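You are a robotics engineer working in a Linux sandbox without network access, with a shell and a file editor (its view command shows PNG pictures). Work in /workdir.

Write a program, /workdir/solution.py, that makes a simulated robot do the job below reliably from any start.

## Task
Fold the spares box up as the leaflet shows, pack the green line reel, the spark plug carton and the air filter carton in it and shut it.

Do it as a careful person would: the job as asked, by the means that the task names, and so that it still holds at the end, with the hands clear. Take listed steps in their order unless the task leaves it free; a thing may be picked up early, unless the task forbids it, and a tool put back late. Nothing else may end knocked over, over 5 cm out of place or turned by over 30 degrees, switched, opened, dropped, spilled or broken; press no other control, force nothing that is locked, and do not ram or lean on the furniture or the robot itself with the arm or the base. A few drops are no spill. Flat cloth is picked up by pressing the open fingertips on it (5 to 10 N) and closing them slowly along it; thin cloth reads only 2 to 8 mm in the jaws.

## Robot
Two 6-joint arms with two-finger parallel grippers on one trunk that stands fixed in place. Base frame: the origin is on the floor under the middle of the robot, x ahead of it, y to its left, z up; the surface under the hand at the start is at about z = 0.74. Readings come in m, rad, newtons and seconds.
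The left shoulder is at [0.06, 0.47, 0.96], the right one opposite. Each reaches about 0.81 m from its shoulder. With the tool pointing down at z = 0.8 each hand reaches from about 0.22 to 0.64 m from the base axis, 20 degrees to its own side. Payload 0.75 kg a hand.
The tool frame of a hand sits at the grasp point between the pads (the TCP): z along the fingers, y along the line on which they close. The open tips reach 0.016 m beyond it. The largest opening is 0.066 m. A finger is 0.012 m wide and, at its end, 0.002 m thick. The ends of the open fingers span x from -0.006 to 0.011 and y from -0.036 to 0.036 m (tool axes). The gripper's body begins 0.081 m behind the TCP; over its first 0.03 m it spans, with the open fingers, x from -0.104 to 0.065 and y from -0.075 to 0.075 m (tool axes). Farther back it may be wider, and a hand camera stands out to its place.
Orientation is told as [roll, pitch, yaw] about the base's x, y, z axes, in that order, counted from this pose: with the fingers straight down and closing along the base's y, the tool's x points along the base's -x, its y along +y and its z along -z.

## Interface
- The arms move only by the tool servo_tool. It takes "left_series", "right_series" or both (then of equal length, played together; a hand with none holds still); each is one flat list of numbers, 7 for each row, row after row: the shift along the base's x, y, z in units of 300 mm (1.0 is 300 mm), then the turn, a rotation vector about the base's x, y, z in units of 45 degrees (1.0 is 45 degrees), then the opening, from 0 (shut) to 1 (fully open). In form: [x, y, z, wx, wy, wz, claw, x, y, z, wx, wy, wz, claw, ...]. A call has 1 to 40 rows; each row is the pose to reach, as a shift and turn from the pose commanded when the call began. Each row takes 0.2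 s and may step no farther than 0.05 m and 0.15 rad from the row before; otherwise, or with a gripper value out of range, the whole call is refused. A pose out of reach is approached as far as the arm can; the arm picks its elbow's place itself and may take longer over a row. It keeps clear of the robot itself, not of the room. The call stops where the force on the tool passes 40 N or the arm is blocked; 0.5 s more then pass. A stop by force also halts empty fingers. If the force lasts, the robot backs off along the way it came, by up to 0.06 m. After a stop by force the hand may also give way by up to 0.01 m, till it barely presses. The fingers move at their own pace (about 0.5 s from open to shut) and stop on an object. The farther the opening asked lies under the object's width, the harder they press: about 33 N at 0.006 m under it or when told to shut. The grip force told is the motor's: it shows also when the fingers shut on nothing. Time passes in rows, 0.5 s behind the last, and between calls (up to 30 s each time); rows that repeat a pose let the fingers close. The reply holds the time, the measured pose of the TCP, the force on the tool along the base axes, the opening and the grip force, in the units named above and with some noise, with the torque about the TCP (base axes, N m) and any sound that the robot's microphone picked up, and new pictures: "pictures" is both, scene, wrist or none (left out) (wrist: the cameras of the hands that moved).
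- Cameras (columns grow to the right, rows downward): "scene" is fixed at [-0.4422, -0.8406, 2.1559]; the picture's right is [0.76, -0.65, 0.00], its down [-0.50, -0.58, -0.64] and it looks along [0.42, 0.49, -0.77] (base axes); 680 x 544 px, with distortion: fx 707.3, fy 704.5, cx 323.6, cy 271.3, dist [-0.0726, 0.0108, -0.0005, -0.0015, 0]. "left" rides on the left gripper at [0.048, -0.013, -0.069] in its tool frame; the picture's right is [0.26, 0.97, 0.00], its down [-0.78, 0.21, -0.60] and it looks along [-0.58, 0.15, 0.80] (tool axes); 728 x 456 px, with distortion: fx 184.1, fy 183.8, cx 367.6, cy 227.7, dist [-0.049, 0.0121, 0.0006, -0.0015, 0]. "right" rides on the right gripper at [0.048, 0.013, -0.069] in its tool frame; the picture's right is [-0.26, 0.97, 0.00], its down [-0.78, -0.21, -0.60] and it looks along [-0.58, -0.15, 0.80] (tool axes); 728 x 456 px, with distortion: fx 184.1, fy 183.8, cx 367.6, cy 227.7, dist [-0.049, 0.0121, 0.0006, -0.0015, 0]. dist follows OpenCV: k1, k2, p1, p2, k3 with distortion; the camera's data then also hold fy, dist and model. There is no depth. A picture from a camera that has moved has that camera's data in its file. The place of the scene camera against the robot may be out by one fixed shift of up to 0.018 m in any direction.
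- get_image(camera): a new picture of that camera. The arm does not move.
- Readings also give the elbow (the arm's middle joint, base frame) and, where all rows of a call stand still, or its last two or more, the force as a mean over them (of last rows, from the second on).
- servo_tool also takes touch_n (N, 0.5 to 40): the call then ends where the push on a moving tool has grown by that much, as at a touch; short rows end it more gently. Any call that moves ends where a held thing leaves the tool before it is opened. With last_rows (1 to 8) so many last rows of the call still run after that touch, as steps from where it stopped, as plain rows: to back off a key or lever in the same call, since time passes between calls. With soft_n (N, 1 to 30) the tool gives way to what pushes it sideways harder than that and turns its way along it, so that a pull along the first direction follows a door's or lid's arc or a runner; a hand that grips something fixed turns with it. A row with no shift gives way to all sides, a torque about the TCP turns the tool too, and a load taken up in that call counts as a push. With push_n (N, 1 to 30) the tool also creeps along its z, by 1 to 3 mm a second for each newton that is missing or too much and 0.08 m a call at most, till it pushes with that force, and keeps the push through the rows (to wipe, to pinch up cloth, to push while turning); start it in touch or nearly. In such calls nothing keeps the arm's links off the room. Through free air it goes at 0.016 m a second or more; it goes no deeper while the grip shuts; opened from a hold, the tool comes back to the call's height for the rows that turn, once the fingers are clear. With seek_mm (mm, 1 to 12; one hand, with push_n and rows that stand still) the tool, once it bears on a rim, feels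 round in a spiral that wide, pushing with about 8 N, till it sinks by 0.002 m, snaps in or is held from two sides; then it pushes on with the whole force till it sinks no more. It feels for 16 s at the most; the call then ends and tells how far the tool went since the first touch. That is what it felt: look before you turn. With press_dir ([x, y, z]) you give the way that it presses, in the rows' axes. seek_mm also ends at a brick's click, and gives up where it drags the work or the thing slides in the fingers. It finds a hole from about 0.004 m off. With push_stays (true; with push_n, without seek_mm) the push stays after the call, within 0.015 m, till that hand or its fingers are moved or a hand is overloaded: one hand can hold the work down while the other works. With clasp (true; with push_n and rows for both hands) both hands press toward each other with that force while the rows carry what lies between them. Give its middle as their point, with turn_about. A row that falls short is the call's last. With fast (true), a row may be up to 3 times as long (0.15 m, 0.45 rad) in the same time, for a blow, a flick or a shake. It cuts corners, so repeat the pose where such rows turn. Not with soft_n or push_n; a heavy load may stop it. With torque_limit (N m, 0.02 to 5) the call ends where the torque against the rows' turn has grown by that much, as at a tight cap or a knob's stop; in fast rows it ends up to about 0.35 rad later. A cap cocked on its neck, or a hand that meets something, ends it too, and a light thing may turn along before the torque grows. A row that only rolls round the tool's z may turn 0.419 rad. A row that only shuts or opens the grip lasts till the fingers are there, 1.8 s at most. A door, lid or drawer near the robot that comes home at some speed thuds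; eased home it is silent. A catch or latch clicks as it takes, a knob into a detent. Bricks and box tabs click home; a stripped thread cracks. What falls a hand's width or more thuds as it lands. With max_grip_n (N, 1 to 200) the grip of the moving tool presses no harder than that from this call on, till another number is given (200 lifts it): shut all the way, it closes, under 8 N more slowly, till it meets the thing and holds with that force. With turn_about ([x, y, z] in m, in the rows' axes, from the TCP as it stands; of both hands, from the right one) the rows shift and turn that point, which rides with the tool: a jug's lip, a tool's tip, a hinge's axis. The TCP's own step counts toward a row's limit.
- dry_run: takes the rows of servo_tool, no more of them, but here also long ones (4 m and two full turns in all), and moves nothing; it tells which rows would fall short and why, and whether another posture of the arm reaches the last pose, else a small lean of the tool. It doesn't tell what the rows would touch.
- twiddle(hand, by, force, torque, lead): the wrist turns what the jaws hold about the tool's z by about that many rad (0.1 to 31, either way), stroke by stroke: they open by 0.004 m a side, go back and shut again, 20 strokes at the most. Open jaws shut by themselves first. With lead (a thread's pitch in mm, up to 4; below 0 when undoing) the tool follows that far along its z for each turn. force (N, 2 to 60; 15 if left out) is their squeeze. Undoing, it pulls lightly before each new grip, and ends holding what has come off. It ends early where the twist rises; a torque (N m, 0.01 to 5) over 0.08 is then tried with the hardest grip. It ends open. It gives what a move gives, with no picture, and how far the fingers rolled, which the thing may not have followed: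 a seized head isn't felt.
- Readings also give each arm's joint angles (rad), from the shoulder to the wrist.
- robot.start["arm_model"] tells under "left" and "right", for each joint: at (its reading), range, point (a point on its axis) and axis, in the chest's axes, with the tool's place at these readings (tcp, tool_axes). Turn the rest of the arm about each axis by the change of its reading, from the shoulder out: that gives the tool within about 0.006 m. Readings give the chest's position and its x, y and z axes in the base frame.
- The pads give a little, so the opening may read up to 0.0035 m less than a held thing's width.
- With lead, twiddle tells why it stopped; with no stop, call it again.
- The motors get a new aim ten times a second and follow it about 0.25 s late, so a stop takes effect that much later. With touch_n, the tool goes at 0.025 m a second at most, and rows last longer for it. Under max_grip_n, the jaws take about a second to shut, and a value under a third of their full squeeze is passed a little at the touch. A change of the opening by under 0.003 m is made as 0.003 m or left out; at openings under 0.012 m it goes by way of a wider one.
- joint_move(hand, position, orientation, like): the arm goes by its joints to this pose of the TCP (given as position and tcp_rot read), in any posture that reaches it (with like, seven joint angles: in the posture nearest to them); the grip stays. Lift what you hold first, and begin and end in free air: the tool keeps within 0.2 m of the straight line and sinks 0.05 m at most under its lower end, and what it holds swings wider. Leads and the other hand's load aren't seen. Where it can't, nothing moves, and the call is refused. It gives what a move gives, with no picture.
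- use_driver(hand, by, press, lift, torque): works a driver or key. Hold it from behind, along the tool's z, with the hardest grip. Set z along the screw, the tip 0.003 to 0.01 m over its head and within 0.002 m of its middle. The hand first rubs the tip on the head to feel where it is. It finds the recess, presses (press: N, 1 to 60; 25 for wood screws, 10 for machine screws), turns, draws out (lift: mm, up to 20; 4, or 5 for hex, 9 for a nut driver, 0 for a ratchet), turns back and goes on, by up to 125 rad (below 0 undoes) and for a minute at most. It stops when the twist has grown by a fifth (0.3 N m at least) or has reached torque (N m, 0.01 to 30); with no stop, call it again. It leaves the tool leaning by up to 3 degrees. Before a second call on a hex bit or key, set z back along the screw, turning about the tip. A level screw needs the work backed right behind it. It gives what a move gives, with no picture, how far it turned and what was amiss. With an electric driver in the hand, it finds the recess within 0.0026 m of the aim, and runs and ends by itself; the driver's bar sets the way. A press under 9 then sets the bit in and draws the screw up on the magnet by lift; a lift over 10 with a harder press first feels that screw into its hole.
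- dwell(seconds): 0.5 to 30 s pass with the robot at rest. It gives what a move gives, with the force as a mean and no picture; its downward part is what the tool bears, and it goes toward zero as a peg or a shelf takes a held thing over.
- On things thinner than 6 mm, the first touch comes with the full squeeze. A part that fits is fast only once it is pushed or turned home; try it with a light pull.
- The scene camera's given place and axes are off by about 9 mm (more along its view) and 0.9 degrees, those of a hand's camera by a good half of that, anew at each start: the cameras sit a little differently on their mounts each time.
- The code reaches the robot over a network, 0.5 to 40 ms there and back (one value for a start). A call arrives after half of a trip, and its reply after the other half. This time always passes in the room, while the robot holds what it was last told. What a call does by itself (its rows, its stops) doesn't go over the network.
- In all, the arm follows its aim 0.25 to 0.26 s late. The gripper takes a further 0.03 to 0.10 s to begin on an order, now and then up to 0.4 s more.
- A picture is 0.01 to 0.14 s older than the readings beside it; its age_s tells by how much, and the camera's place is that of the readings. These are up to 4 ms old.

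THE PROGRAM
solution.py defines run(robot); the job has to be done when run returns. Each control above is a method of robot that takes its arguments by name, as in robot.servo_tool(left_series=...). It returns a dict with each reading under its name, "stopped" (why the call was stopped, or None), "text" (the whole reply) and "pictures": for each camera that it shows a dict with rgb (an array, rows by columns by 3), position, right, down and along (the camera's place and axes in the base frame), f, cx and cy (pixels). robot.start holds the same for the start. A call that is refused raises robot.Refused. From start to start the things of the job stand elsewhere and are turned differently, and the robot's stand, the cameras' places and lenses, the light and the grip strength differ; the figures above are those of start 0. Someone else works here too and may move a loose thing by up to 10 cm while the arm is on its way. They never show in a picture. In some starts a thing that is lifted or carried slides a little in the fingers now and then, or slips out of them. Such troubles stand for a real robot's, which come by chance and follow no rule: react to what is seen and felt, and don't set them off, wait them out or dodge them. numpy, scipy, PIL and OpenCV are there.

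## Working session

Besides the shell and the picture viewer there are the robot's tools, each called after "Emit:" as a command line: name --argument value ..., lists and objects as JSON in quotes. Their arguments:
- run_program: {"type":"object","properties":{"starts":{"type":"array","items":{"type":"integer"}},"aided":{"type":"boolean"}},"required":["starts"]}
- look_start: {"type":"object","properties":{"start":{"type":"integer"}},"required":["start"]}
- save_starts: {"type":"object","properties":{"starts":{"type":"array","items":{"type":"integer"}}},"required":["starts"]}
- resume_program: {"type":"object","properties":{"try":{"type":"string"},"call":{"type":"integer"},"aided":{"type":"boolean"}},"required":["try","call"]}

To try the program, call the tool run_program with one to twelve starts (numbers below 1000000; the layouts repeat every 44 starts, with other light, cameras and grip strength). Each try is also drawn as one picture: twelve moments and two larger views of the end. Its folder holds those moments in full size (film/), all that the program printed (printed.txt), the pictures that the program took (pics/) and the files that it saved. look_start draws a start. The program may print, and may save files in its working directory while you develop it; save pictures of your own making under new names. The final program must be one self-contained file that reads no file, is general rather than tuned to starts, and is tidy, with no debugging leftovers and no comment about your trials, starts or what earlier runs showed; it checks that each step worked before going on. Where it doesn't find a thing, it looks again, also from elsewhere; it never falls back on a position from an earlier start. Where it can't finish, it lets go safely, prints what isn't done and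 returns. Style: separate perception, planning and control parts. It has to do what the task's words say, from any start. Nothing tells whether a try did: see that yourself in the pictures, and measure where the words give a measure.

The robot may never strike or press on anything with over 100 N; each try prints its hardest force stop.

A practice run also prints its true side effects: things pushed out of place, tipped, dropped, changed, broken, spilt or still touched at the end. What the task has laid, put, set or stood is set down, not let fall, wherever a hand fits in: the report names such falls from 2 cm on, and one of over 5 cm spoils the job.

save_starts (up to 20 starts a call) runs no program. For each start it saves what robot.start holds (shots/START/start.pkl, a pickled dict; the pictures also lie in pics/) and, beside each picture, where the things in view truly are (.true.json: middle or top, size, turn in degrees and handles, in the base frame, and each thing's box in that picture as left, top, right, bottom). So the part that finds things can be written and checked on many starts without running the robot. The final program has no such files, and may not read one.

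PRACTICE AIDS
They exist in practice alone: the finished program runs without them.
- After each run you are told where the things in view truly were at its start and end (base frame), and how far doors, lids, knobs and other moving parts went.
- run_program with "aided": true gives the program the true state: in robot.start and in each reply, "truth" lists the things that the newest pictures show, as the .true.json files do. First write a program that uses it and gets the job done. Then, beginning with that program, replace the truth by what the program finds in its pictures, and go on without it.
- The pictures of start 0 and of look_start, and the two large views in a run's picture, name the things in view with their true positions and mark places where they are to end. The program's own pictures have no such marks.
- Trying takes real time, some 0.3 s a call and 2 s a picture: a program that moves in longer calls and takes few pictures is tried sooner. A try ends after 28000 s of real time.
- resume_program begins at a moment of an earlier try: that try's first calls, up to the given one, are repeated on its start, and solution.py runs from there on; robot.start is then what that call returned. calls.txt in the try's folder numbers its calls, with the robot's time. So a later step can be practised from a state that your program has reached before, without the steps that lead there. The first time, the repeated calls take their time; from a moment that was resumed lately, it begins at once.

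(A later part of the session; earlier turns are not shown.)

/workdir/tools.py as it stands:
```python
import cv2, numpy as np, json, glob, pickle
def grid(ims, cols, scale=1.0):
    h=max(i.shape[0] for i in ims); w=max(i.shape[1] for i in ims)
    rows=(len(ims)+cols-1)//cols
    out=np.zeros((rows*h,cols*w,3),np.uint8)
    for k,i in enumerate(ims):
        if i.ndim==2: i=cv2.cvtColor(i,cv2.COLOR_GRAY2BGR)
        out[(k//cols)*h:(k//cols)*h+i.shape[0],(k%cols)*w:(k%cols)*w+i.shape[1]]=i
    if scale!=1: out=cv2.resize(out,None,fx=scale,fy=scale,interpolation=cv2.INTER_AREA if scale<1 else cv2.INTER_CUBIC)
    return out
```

View /workdir/v/a.png

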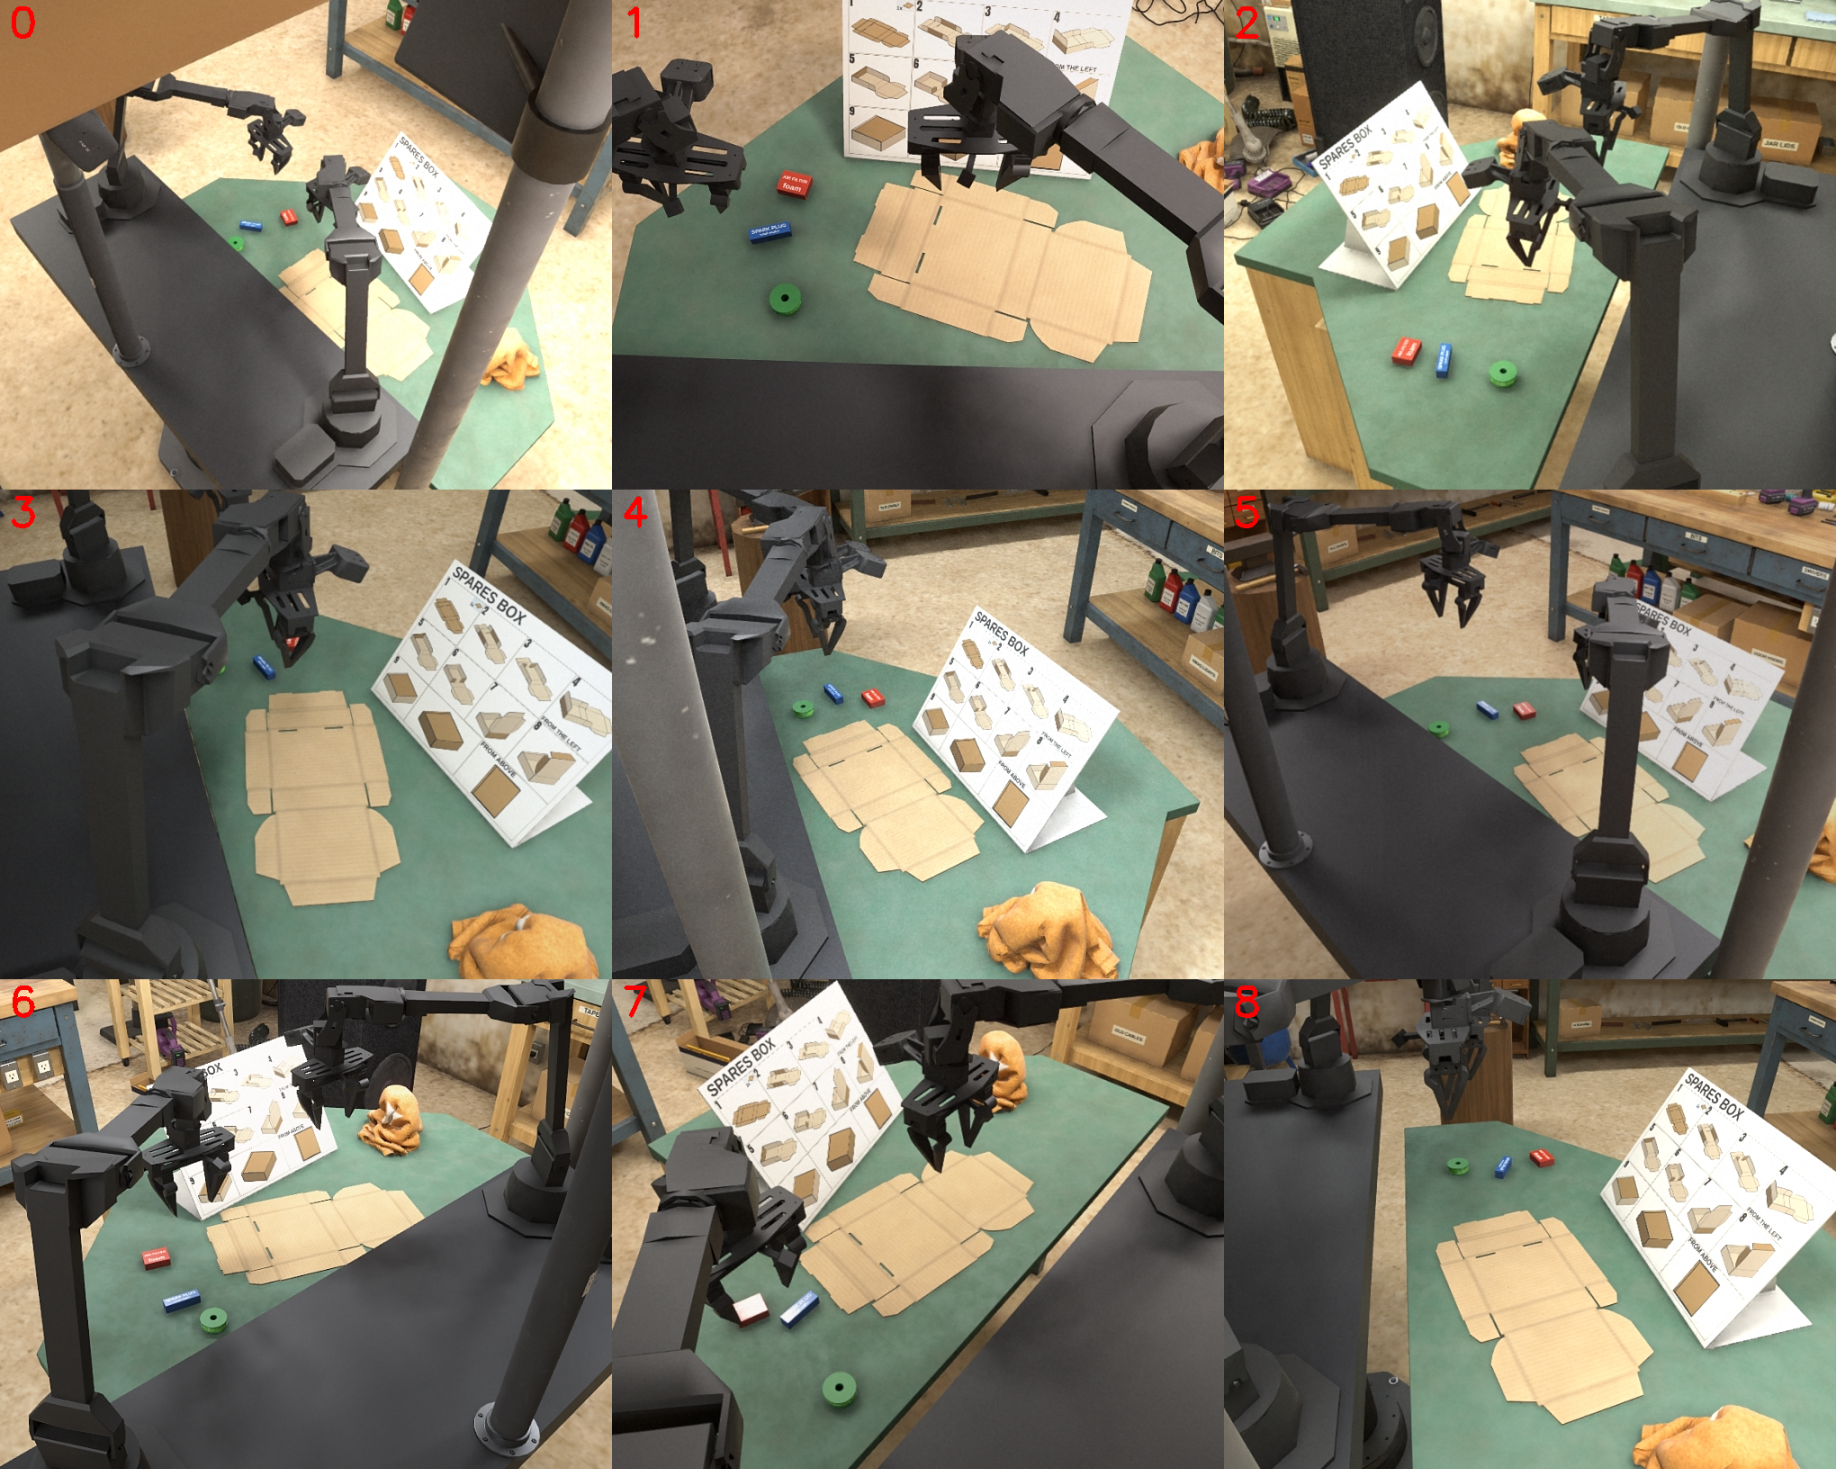

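View /workdir/v/c.png

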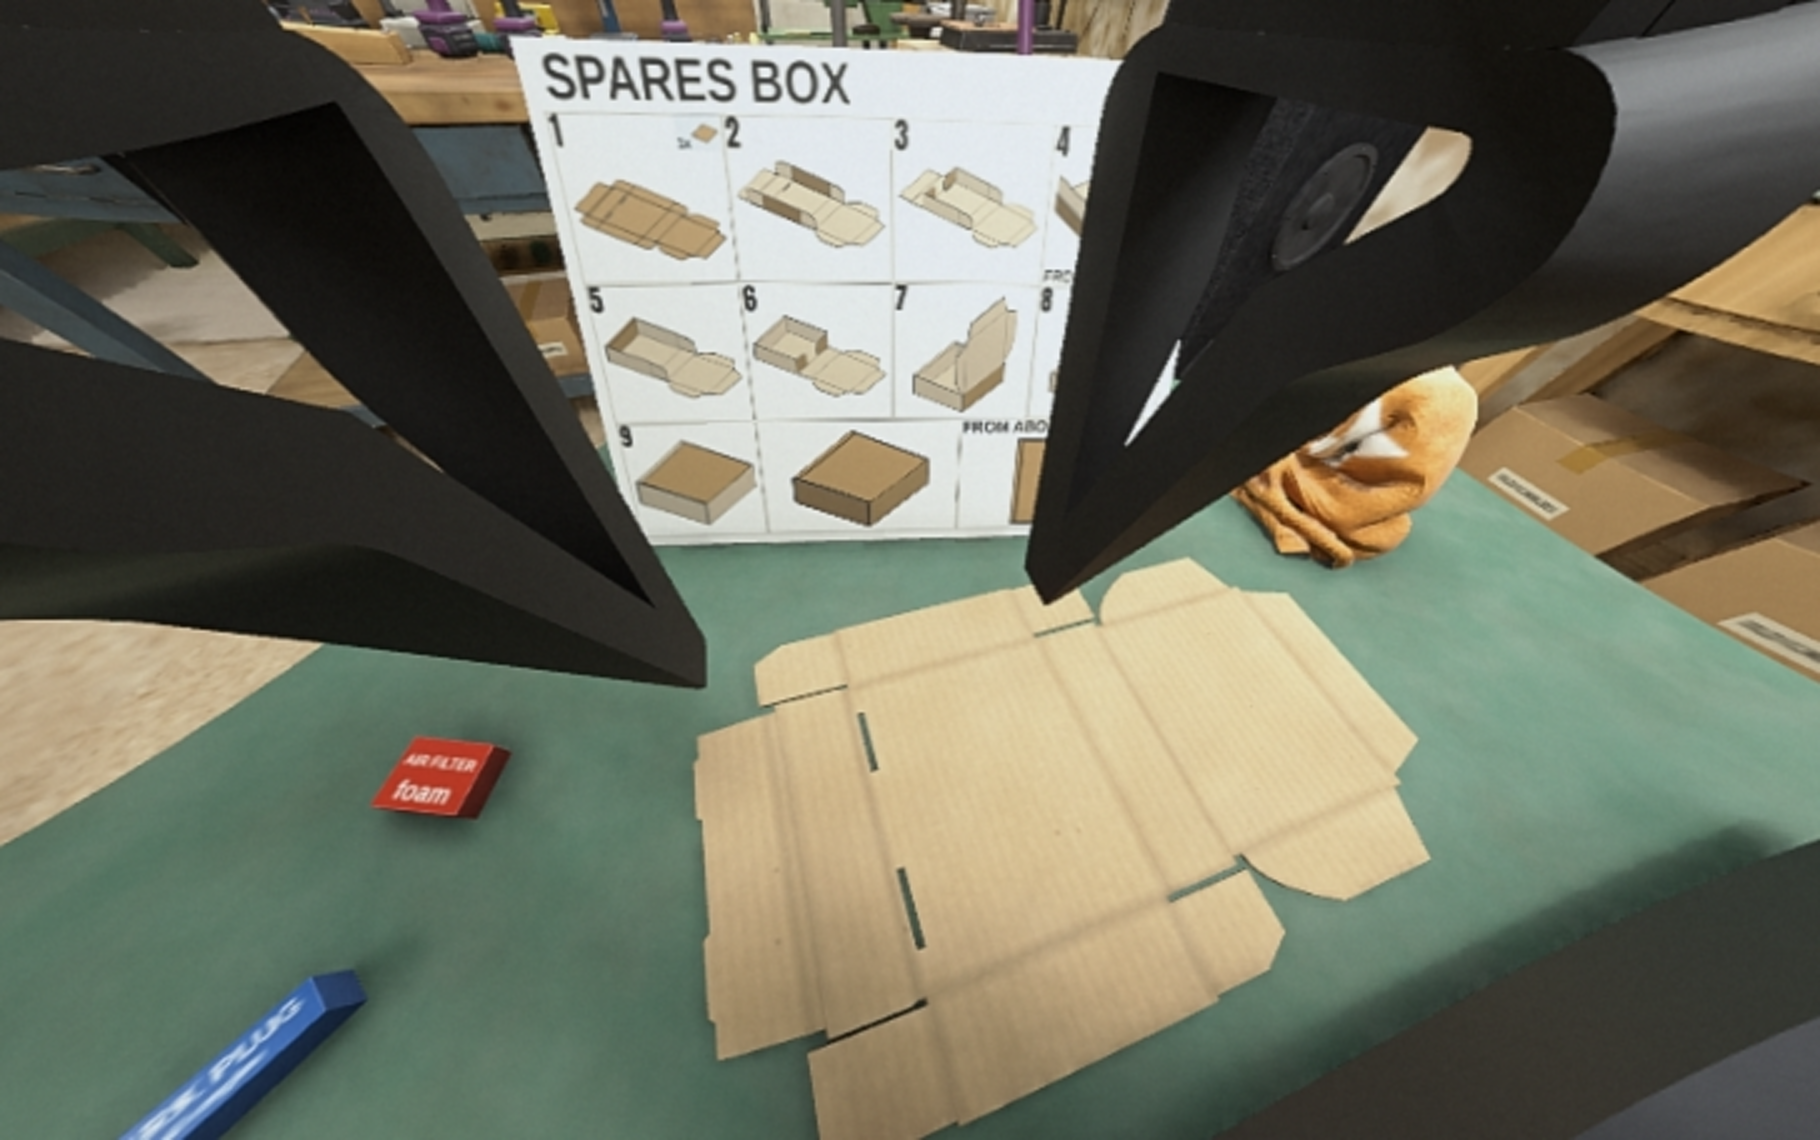

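```bash
cd /workdir; python3 -c "
import json
for i in [1,9,8]:
  print(i)
  th={}
  for c in ['scene','left','right']:
    for t in json.load(open(f'shots/{i}/pics/000_{c}.true.json'))['things']: th[t['name']]=t
  for t in th.values(): print(t)
"
python3 -c "
from tools import *
im=cv2.imread('shots/8/pics/000_scene.png')
cv2.imwrite('v/c.png',cv2.resize(im[80:500,230:],None,fx=3.5,fy=3.5,interpolation=cv2.INTER_CUBIC))
ims=[cv2.imread(f'shots/{i}/pics/000_right.png')[::-1,::-1].copy() for i in range(20)]
for i,m in enumerate(ims): cv2.putText(m,str(i),(10,40),0,1.5,(0,0,255),3)
cv2.imwrite('v/d.png',grid(ims[:12],3,0.9))
"
```

```text
1
{'name': 'spares box', 'centre': [0.386, -0.221, 0.741], 'size': [0.163, 0.143, 0.003], 'yaw': 162.0, 'tilt': 0, 'foot_top_z': [0.74, 0.743], 'box': [305, 86, 406, 196]}
{'name': 'green line reel', 'centre': [0.293, 0.06, 0.749], 'size': [0.048, 0.048, 0.018], 'yaw': -72.0, 'tilt': 0, 'foot_top_z': [0.74, 0.758], 'box': [524, -20, 586, 50]}
{'name': 'spares box inside', 'top': [0.386, -0.222, 0.743], 'size': [0.136, 0.106], 'yaw': 162.0}
{'name': 'spark plug carton', 'centre': [0.407, 0.098, 0.749], 'size': [0.066, 0.019, 0.019], 'yaw': -75.0, 'tilt': 0, 'foot_top_z': [0.74, 0.759], 'box': [524, 98, 583, 135]}
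{'name': 'air filter carton', 'centre': [0.497, 0.068, 0.748], 'size': [0.05, 0.038, 0.017], 'yaw': -104.0, 'tilt': 0, 'foot_top_z': [0.74, 0.757], 'box': [504, 163, 540, 177]}
{'name': 'spares box right side', 'centre': [0.287, -0.189, 0.741], 'moves': 'turns', 'axis': [0.3, 0.95, 0.0], 'pivot': [0.308, -0.196, 0.741], 'now': 0.0, 'shut_open': [90.0, 0.0], 'box': [304, 45, 409, 96]}
{'name': 'spares box front wall', 'centre': [0.415, -0.131, 0.741], 'moves': 'turns', 'axis': [0.95, -0.3, 0.0], 'pivot': [0.408, -0.152, 0.741], 'now': -0.0, 'shut_open': [90.0, 0.0], 'box': [388, 95, 436, 198]}
{'name': 'spares box back wall', 'centre': [0.358, -0.31, 0.741], 'moves': 'turns', 'axis': [-0.95, 0.3, 0.0], 'pivot': [0.364, -0.289, 0.741], 'now': -0.0, 'shut_open': [90.0, 0.0], 'box': [272, 83, 316, 191]}
{'name': 'spares box wall top', 'centre': [0.423, -0.106, 0.741], 'moves': 'turns', 'axis': [0.95, -0.3, 0.0], 'pivot': [0.421, -0.109, 0.741], 'now': -0.0, 'shut_open': [90.0, 0.0], 'box': [411, 101, 439, 196]}
{'name': 'spares box right front ear', 'centre': [0.316, -0.097, 0.741], 'handles': [[0.327, -0.077, 0.741]], 'moves': 'turns', 'axis': [0.95, -0.3, 0.0], 'pivot': [0.307, -0.124, 0.741], 'now': -0.0, 'shut_open': [90.0, 0.0], 'box': [403, 58, 448, 97]}
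{'name': 'spares box right back ear', 'centre': [0.259, -0.278, 0.741], 'handles': [[0.257, -0.298, 0.741]], 'moves': 'turns', 'axis': [-0.95, 0.3, 0.0], 'pivot': [0.266, -0.254, 0.741], 'now': 0.0, 'shut_open': [90.0, 0.0], 'box': [266, 44, 309, 85]}
{'name': 'spares box left side', 'centre': [0.485, -0.252, 0.741], 'moves': 'turns', 'axis': [-0.3, -0.95, 0.0], 'pivot': [0.464, -0.245, 0.741], 'now': 0.0, 'shut_open': [90.0, 0.0], 'box': [316, 190, 388, 215]}
{'name': 'spares box inner wall', 'centre': [0.43, -0.082, 0.741], 'handles': [[0.434, -0.068, 0.741]], 'moves': 'turns', 'axis': [0.95, -0.3, 0.0], 'pivot': [0.424, -0.103, 0.741], 'now': 0.0, 'shut_open': [90.0, 0.0], 'box': [414, 101, 466, 196]}
{'name': 'spares box left front ear', 'centre': [0.515, -0.16, 0.741], 'handles': [[0.513, -0.136, 0.741]], 'moves': 'turns', 'axis': [0.95, -0.3, 0.0], 'pivot': [0.507, -0.187, 0.741], 'now': -0.0, 'shut_open': [90.0, 0.0], 'box': [384, 196, 416, 216]}
{'name': 'spares box left back ear', 'centre': [0.457, -0.341, 0.741], 'handles': [[0.442, -0.357, 0.741]], 'moves': 'turns', 'axis': [-0.95, 0.3, 0.0], 'pivot': [0.465, -0.317, 0.741], 'now': 0.0, 'shut_open': [90.0, 0.0], 'box': [289, 190, 318, 210]}
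{'name': 'spares box leaflet', 'centre': [0.636, -0.227, 0.873], 'size': [0.42, 0.193, 0.265], 'yaw': -95.0, 'tilt': 0, 'foot_top_z': [0.74, 1.005], 'box': [259, 215, 526, 407]}
9
{'name': 'spares box', 'centre': [0.371, -0.195, 0.741], 'size': [0.163, 0.143, 0.003], 'yaw': -176.0, 'tilt': 0, 'foot_top_z': [0.74, 0.743], 'box': [327, 81, 440, 213]}
{'name': 'green line reel', 'centre': [0.293, 0.111, 0.749], 'size': [0.048, 0.048, 0.018], 'yaw': -118.0, 'tilt': 0, 'foot_top_z': [0.74, 0.758], 'box': [595, -26, 689, 58]}
{'name': 'spares box inside', 'top': [0.371, -0.197, 0.743], 'size': [0.136, 0.106], 'yaw': -176.0}
{'name': 'spark plug carton', 'centre': [0.37, 0.153, 0.749], 'size': [0.066, 0.019, 0.019], 'yaw': -113.0, 'tilt': 0, 'foot_top_z': [0.74, 0.759], 'box': [598, 77, 674, 108]}
{'name': 'air filter carton', 'centre': [0.46, 0.116, 0.748], 'size': [0.05, 0.038, 0.017], 'yaw': -76.0, 'tilt': 0, 'foot_top_z': [0.74, 0.757], 'box': [555, 146, 600, 183]}
{'name': 'spares box back wall', 'centre': [0.377, -0.289, 0.741], 'moves': 'turns', 'axis': [-1.0, -0.07, 0.0], 'pivot': [0.375, -0.267, 0.741], 'now': -0.0, 'shut_open': [90.0, 0.0], 'box': [300, 119, 365, 219]}
{'name': 'spares box right side', 'centre': [0.267, -0.202, 0.741], 'moves': 'turns', 'axis': [-0.07, 1.0, 0.0], 'pivot': [0.289, -0.201, 0.741], 'now': 0.0, 'shut_open': [90.0, 0.0], 'box': [315, 40, 425, 119]}
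{'name': 'spares box right back ear', 'centre': [0.273, -0.296, 0.741], 'handles': [[0.279, -0.314, 0.741]], 'moves': 'turns', 'axis': [-1.0, -0.07, 0.0], 'pivot': [0.271, -0.27, 0.741], 'now': 0.0, 'shut_open': [90.0, 0.0], 'box': [286, 84, 330, 130]}
{'name': 'spares box front wall', 'centre': [0.364, -0.101, 0.741], 'moves': 'turns', 'axis': [1.0, 0.07, 0.0], 'pivot': [0.366, -0.124, 0.741], 'now': -0.0, 'shut_open': [90.0, 0.0], 'box': [426, 67, 466, 187]}
{'name': 'spares box left side', 'centre': [0.475, -0.188, 0.741], 'moves': 'turns', 'axis': [0.07, -1.0, 0.0], 'pivot': [0.452, -0.19, 0.741], 'now': 0.0, 'shut_open': [90.0, 0.0], 'box': [367, 194, 433, 231]}
{'name': 'spares box left back ear', 'centre': [0.481, -0.282, 0.741], 'handles': [[0.473, -0.301, 0.741]], 'moves': 'turns', 'axis': [-1.0, -0.07, 0.0], 'pivot': [0.48, -0.256, 0.741], 'now': 0.0, 'shut_open': [90.0, 0.0], 'box': [342, 214, 373, 234]}
{'name': 'spares box lid', 'centre': [0.383, -0.378, 0.741], 'moves': 'turns', 'axis': [-1.0, -0.07, 0.0], 'pivot': [0.379, -0.312, 0.741], 'now': -0.0, 'shut_open': [90.0, 0.0], 'box': [228, 134, 343, 231]}
{'name': 'spares box right front ear', 'centre': [0.26, -0.106, 0.741], 'handles': [[0.263, -0.083, 0.741]], 'moves': 'turns', 'axis': [1.0, 0.07, 0.0], 'pivot': [0.262, -0.134, 0.741], 'now': -0.0, 'shut_open': [90.0, 0.0], 'box': [418, 28, 468, 80]}
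{'name': 'spares box wall top', 'centre': [0.363, -0.075, 0.741], 'moves': 'turns', 'axis': [1.0, 0.07, 0.0], 'pivot': [0.363, -0.079, 0.741], 'now': -0.0, 'shut_open': [90.0, 0.0], 'box': [461, 70, 470, 180]}
{'name': 'spares box right lid wing', 'centre': [0.289, -0.387, 0.741], 'handles': [[0.278, -0.398, 0.741]], 'moves': 'turns', 'axis': [-0.07, 1.0, 0.0], 'pivot': [0.306, -0.383, 0.741], 'now': 0.0, 'shut_open': [90.0, 0.0], 'box': [223, 119, 299, 163]}
{'name': 'spares box inner wall', 'centre': [0.361, -0.05, 0.741], 'handles': [[0.36, -0.036, 0.741]], 'moves': 'turns', 'axis': [1.0, 0.07, 0.0], 'pivot': [0.362, -0.072, 0.741], 'now': 0.0, 'shut_open': [90.0, 0.0], 'box': [465, 59, 503, 180]}
8
{'name': 'spares box', 'centre': [0.425, -0.163, 0.741], 'size': [0.163, 0.143, 0.003], 'yaw': -169.0, 'tilt': 0, 'foot_top_z': [0.74, 0.743], 'box': [321, 119, 414, 215]}
{'name': 'green line reel', 'centre': [0.348, 0.196, 0.749], 'size': [0.048, 0.048, 0.018], 'yaw': -109.0, 'tilt': 0, 'foot_top_z': [0.74, 0.758], 'box': [549, 58, 596, 98]}
{'name': 'spares box inside', 'top': [0.425, -0.165, 0.743], 'size': [0.136, 0.106], 'yaw': -169.0}
{'name': 'spark plug carton', 'centre': [0.446, 0.175, 0.749], 'size': [0.066, 0.019, 0.019], 'yaw': -116.0, 'tilt': 0, 'foot_top_z': [0.74, 0.759], 'box': [518, 134, 560, 155]}
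{'name': 'air filter carton', 'centre': [0.539, 0.202, 0.748], 'size': [0.05, 0.038, 0.017], 'yaw': -74.0, 'tilt': 0, 'foot_top_z': [0.74, 0.757], 'box': [524, 169, 555, 188]}
{'name': 'spares box inner wall', 'centre': [0.397, -0.02, 0.741], 'handles': [[0.394, -0.007, 0.741]], 'moves': 'turns', 'axis': [0.98, 0.19, 0.0], 'pivot': [0.401, -0.042, 0.741], 'now': 0.0, 'shut_open': [90.0, 0.0], 'box': [414, 96, 455, 176]}
{'name': 'spares box right side', 'centre': [0.323, -0.183, 0.741], 'moves': 'turns', 'axis': [-0.19, 0.98, 0.0], 'pivot': [0.345, -0.179, 0.741], 'now': 0.0, 'shut_open': [90.0, 0.0], 'box': [308, 94, 385, 154]}
{'name': 'spares box right front ear', 'centre': [0.304, -0.088, 0.741], 'handles': [[0.304, -0.066, 0.741]], 'moves': 'turns', 'axis': [0.98, 0.19, 0.0], 'pivot': [0.309, -0.116, 0.741], 'now': -0.0, 'shut_open': [90.0, 0.0], 'box': [375, 83, 415, 119]}
{'name': 'spares box wall top', 'centre': [0.402, -0.045, 0.741], 'moves': 'turns', 'axis': [0.98, 0.19, 0.0], 'pivot': [0.403, -0.049, 0.741], 'now': -0.0, 'shut_open': [90.0, 0.0], 'box': [410, 107, 434, 181]}
{'name': 'spares box front wall', 'centre': [0.407, -0.071, 0.741], 'moves': 'turns', 'axis': [0.98, 0.19, 0.0], 'pivot': [0.411, -0.093, 0.741], 'now': -0.0, 'shut_open': [90.0, 0.0], 'box': [386, 106, 433, 192]}
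{'name': 'spares box right back ear', 'centre': [0.341, -0.275, 0.741], 'handles': [[0.349, -0.293, 0.741]], 'moves': 'turns', 'axis': [-0.98, -0.19, 0.0], 'pivot': [0.335, -0.25, 0.741], 'now': 0.0, 'shut_open': [90.0, 0.0], 'box': [291, 134, 321, 164]}
{'name': 'spares box left front ear', 'centre': [0.509, -0.048, 0.741], 'handles': [[0.495, -0.028, 0.741]], 'moves': 'turns', 'axis': [0.98, 0.19, 0.0], 'pivot': [0.515, -0.076, 0.741], 'now': -0.0, 'shut_open': [90.0, 0.0], 'box': [413, 185, 435, 206]}
{'name': 'spares box back wall', 'centre': [0.443, -0.256, 0.741], 'moves': 'turns', 'axis': [-0.98, -0.19, 0.0], 'pivot': [0.439, -0.234, 0.741], 'now': -0.0, 'shut_open': [90.0, 0.0], 'box': [302, 154, 358, 221]}
{'name': 'spares box left side', 'centre': [0.527, -0.143, 0.741], 'moves': 'turns', 'axis': [0.19, -0.98, 0.0], 'pivot': [0.505, -0.148, 0.741], 'now': 0.0, 'shut_open': [90.0, 0.0], 'box': [360, 192, 418, 227]}
{'name': 'spares box right lid wing', 'centre': [0.369, -0.364, 0.741], 'handles': [[0.359, -0.376, 0.741]], 'moves': 'turns', 'axis': [-0.19, 0.98, 0.0], 'pivot': [0.385, -0.358, 0.741], 'now': 0.0, 'shut_open': [90.0, 0.0], 'box': [252, 160, 302, 191]}
{'name': 'spares box left back ear', 'centre': [0.545, -0.235, 0.741], 'handles': [[0.54, -0.256, 0.741]], 'moves': 'turns', 'axis': [-0.98, -0.19, 0.0], 'pivot': [0.541, -0.21, 0.741], 'now': 0.0, 'shut_open': [90.0, 0.0], 'box': [342, 215, 368, 231]}
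```

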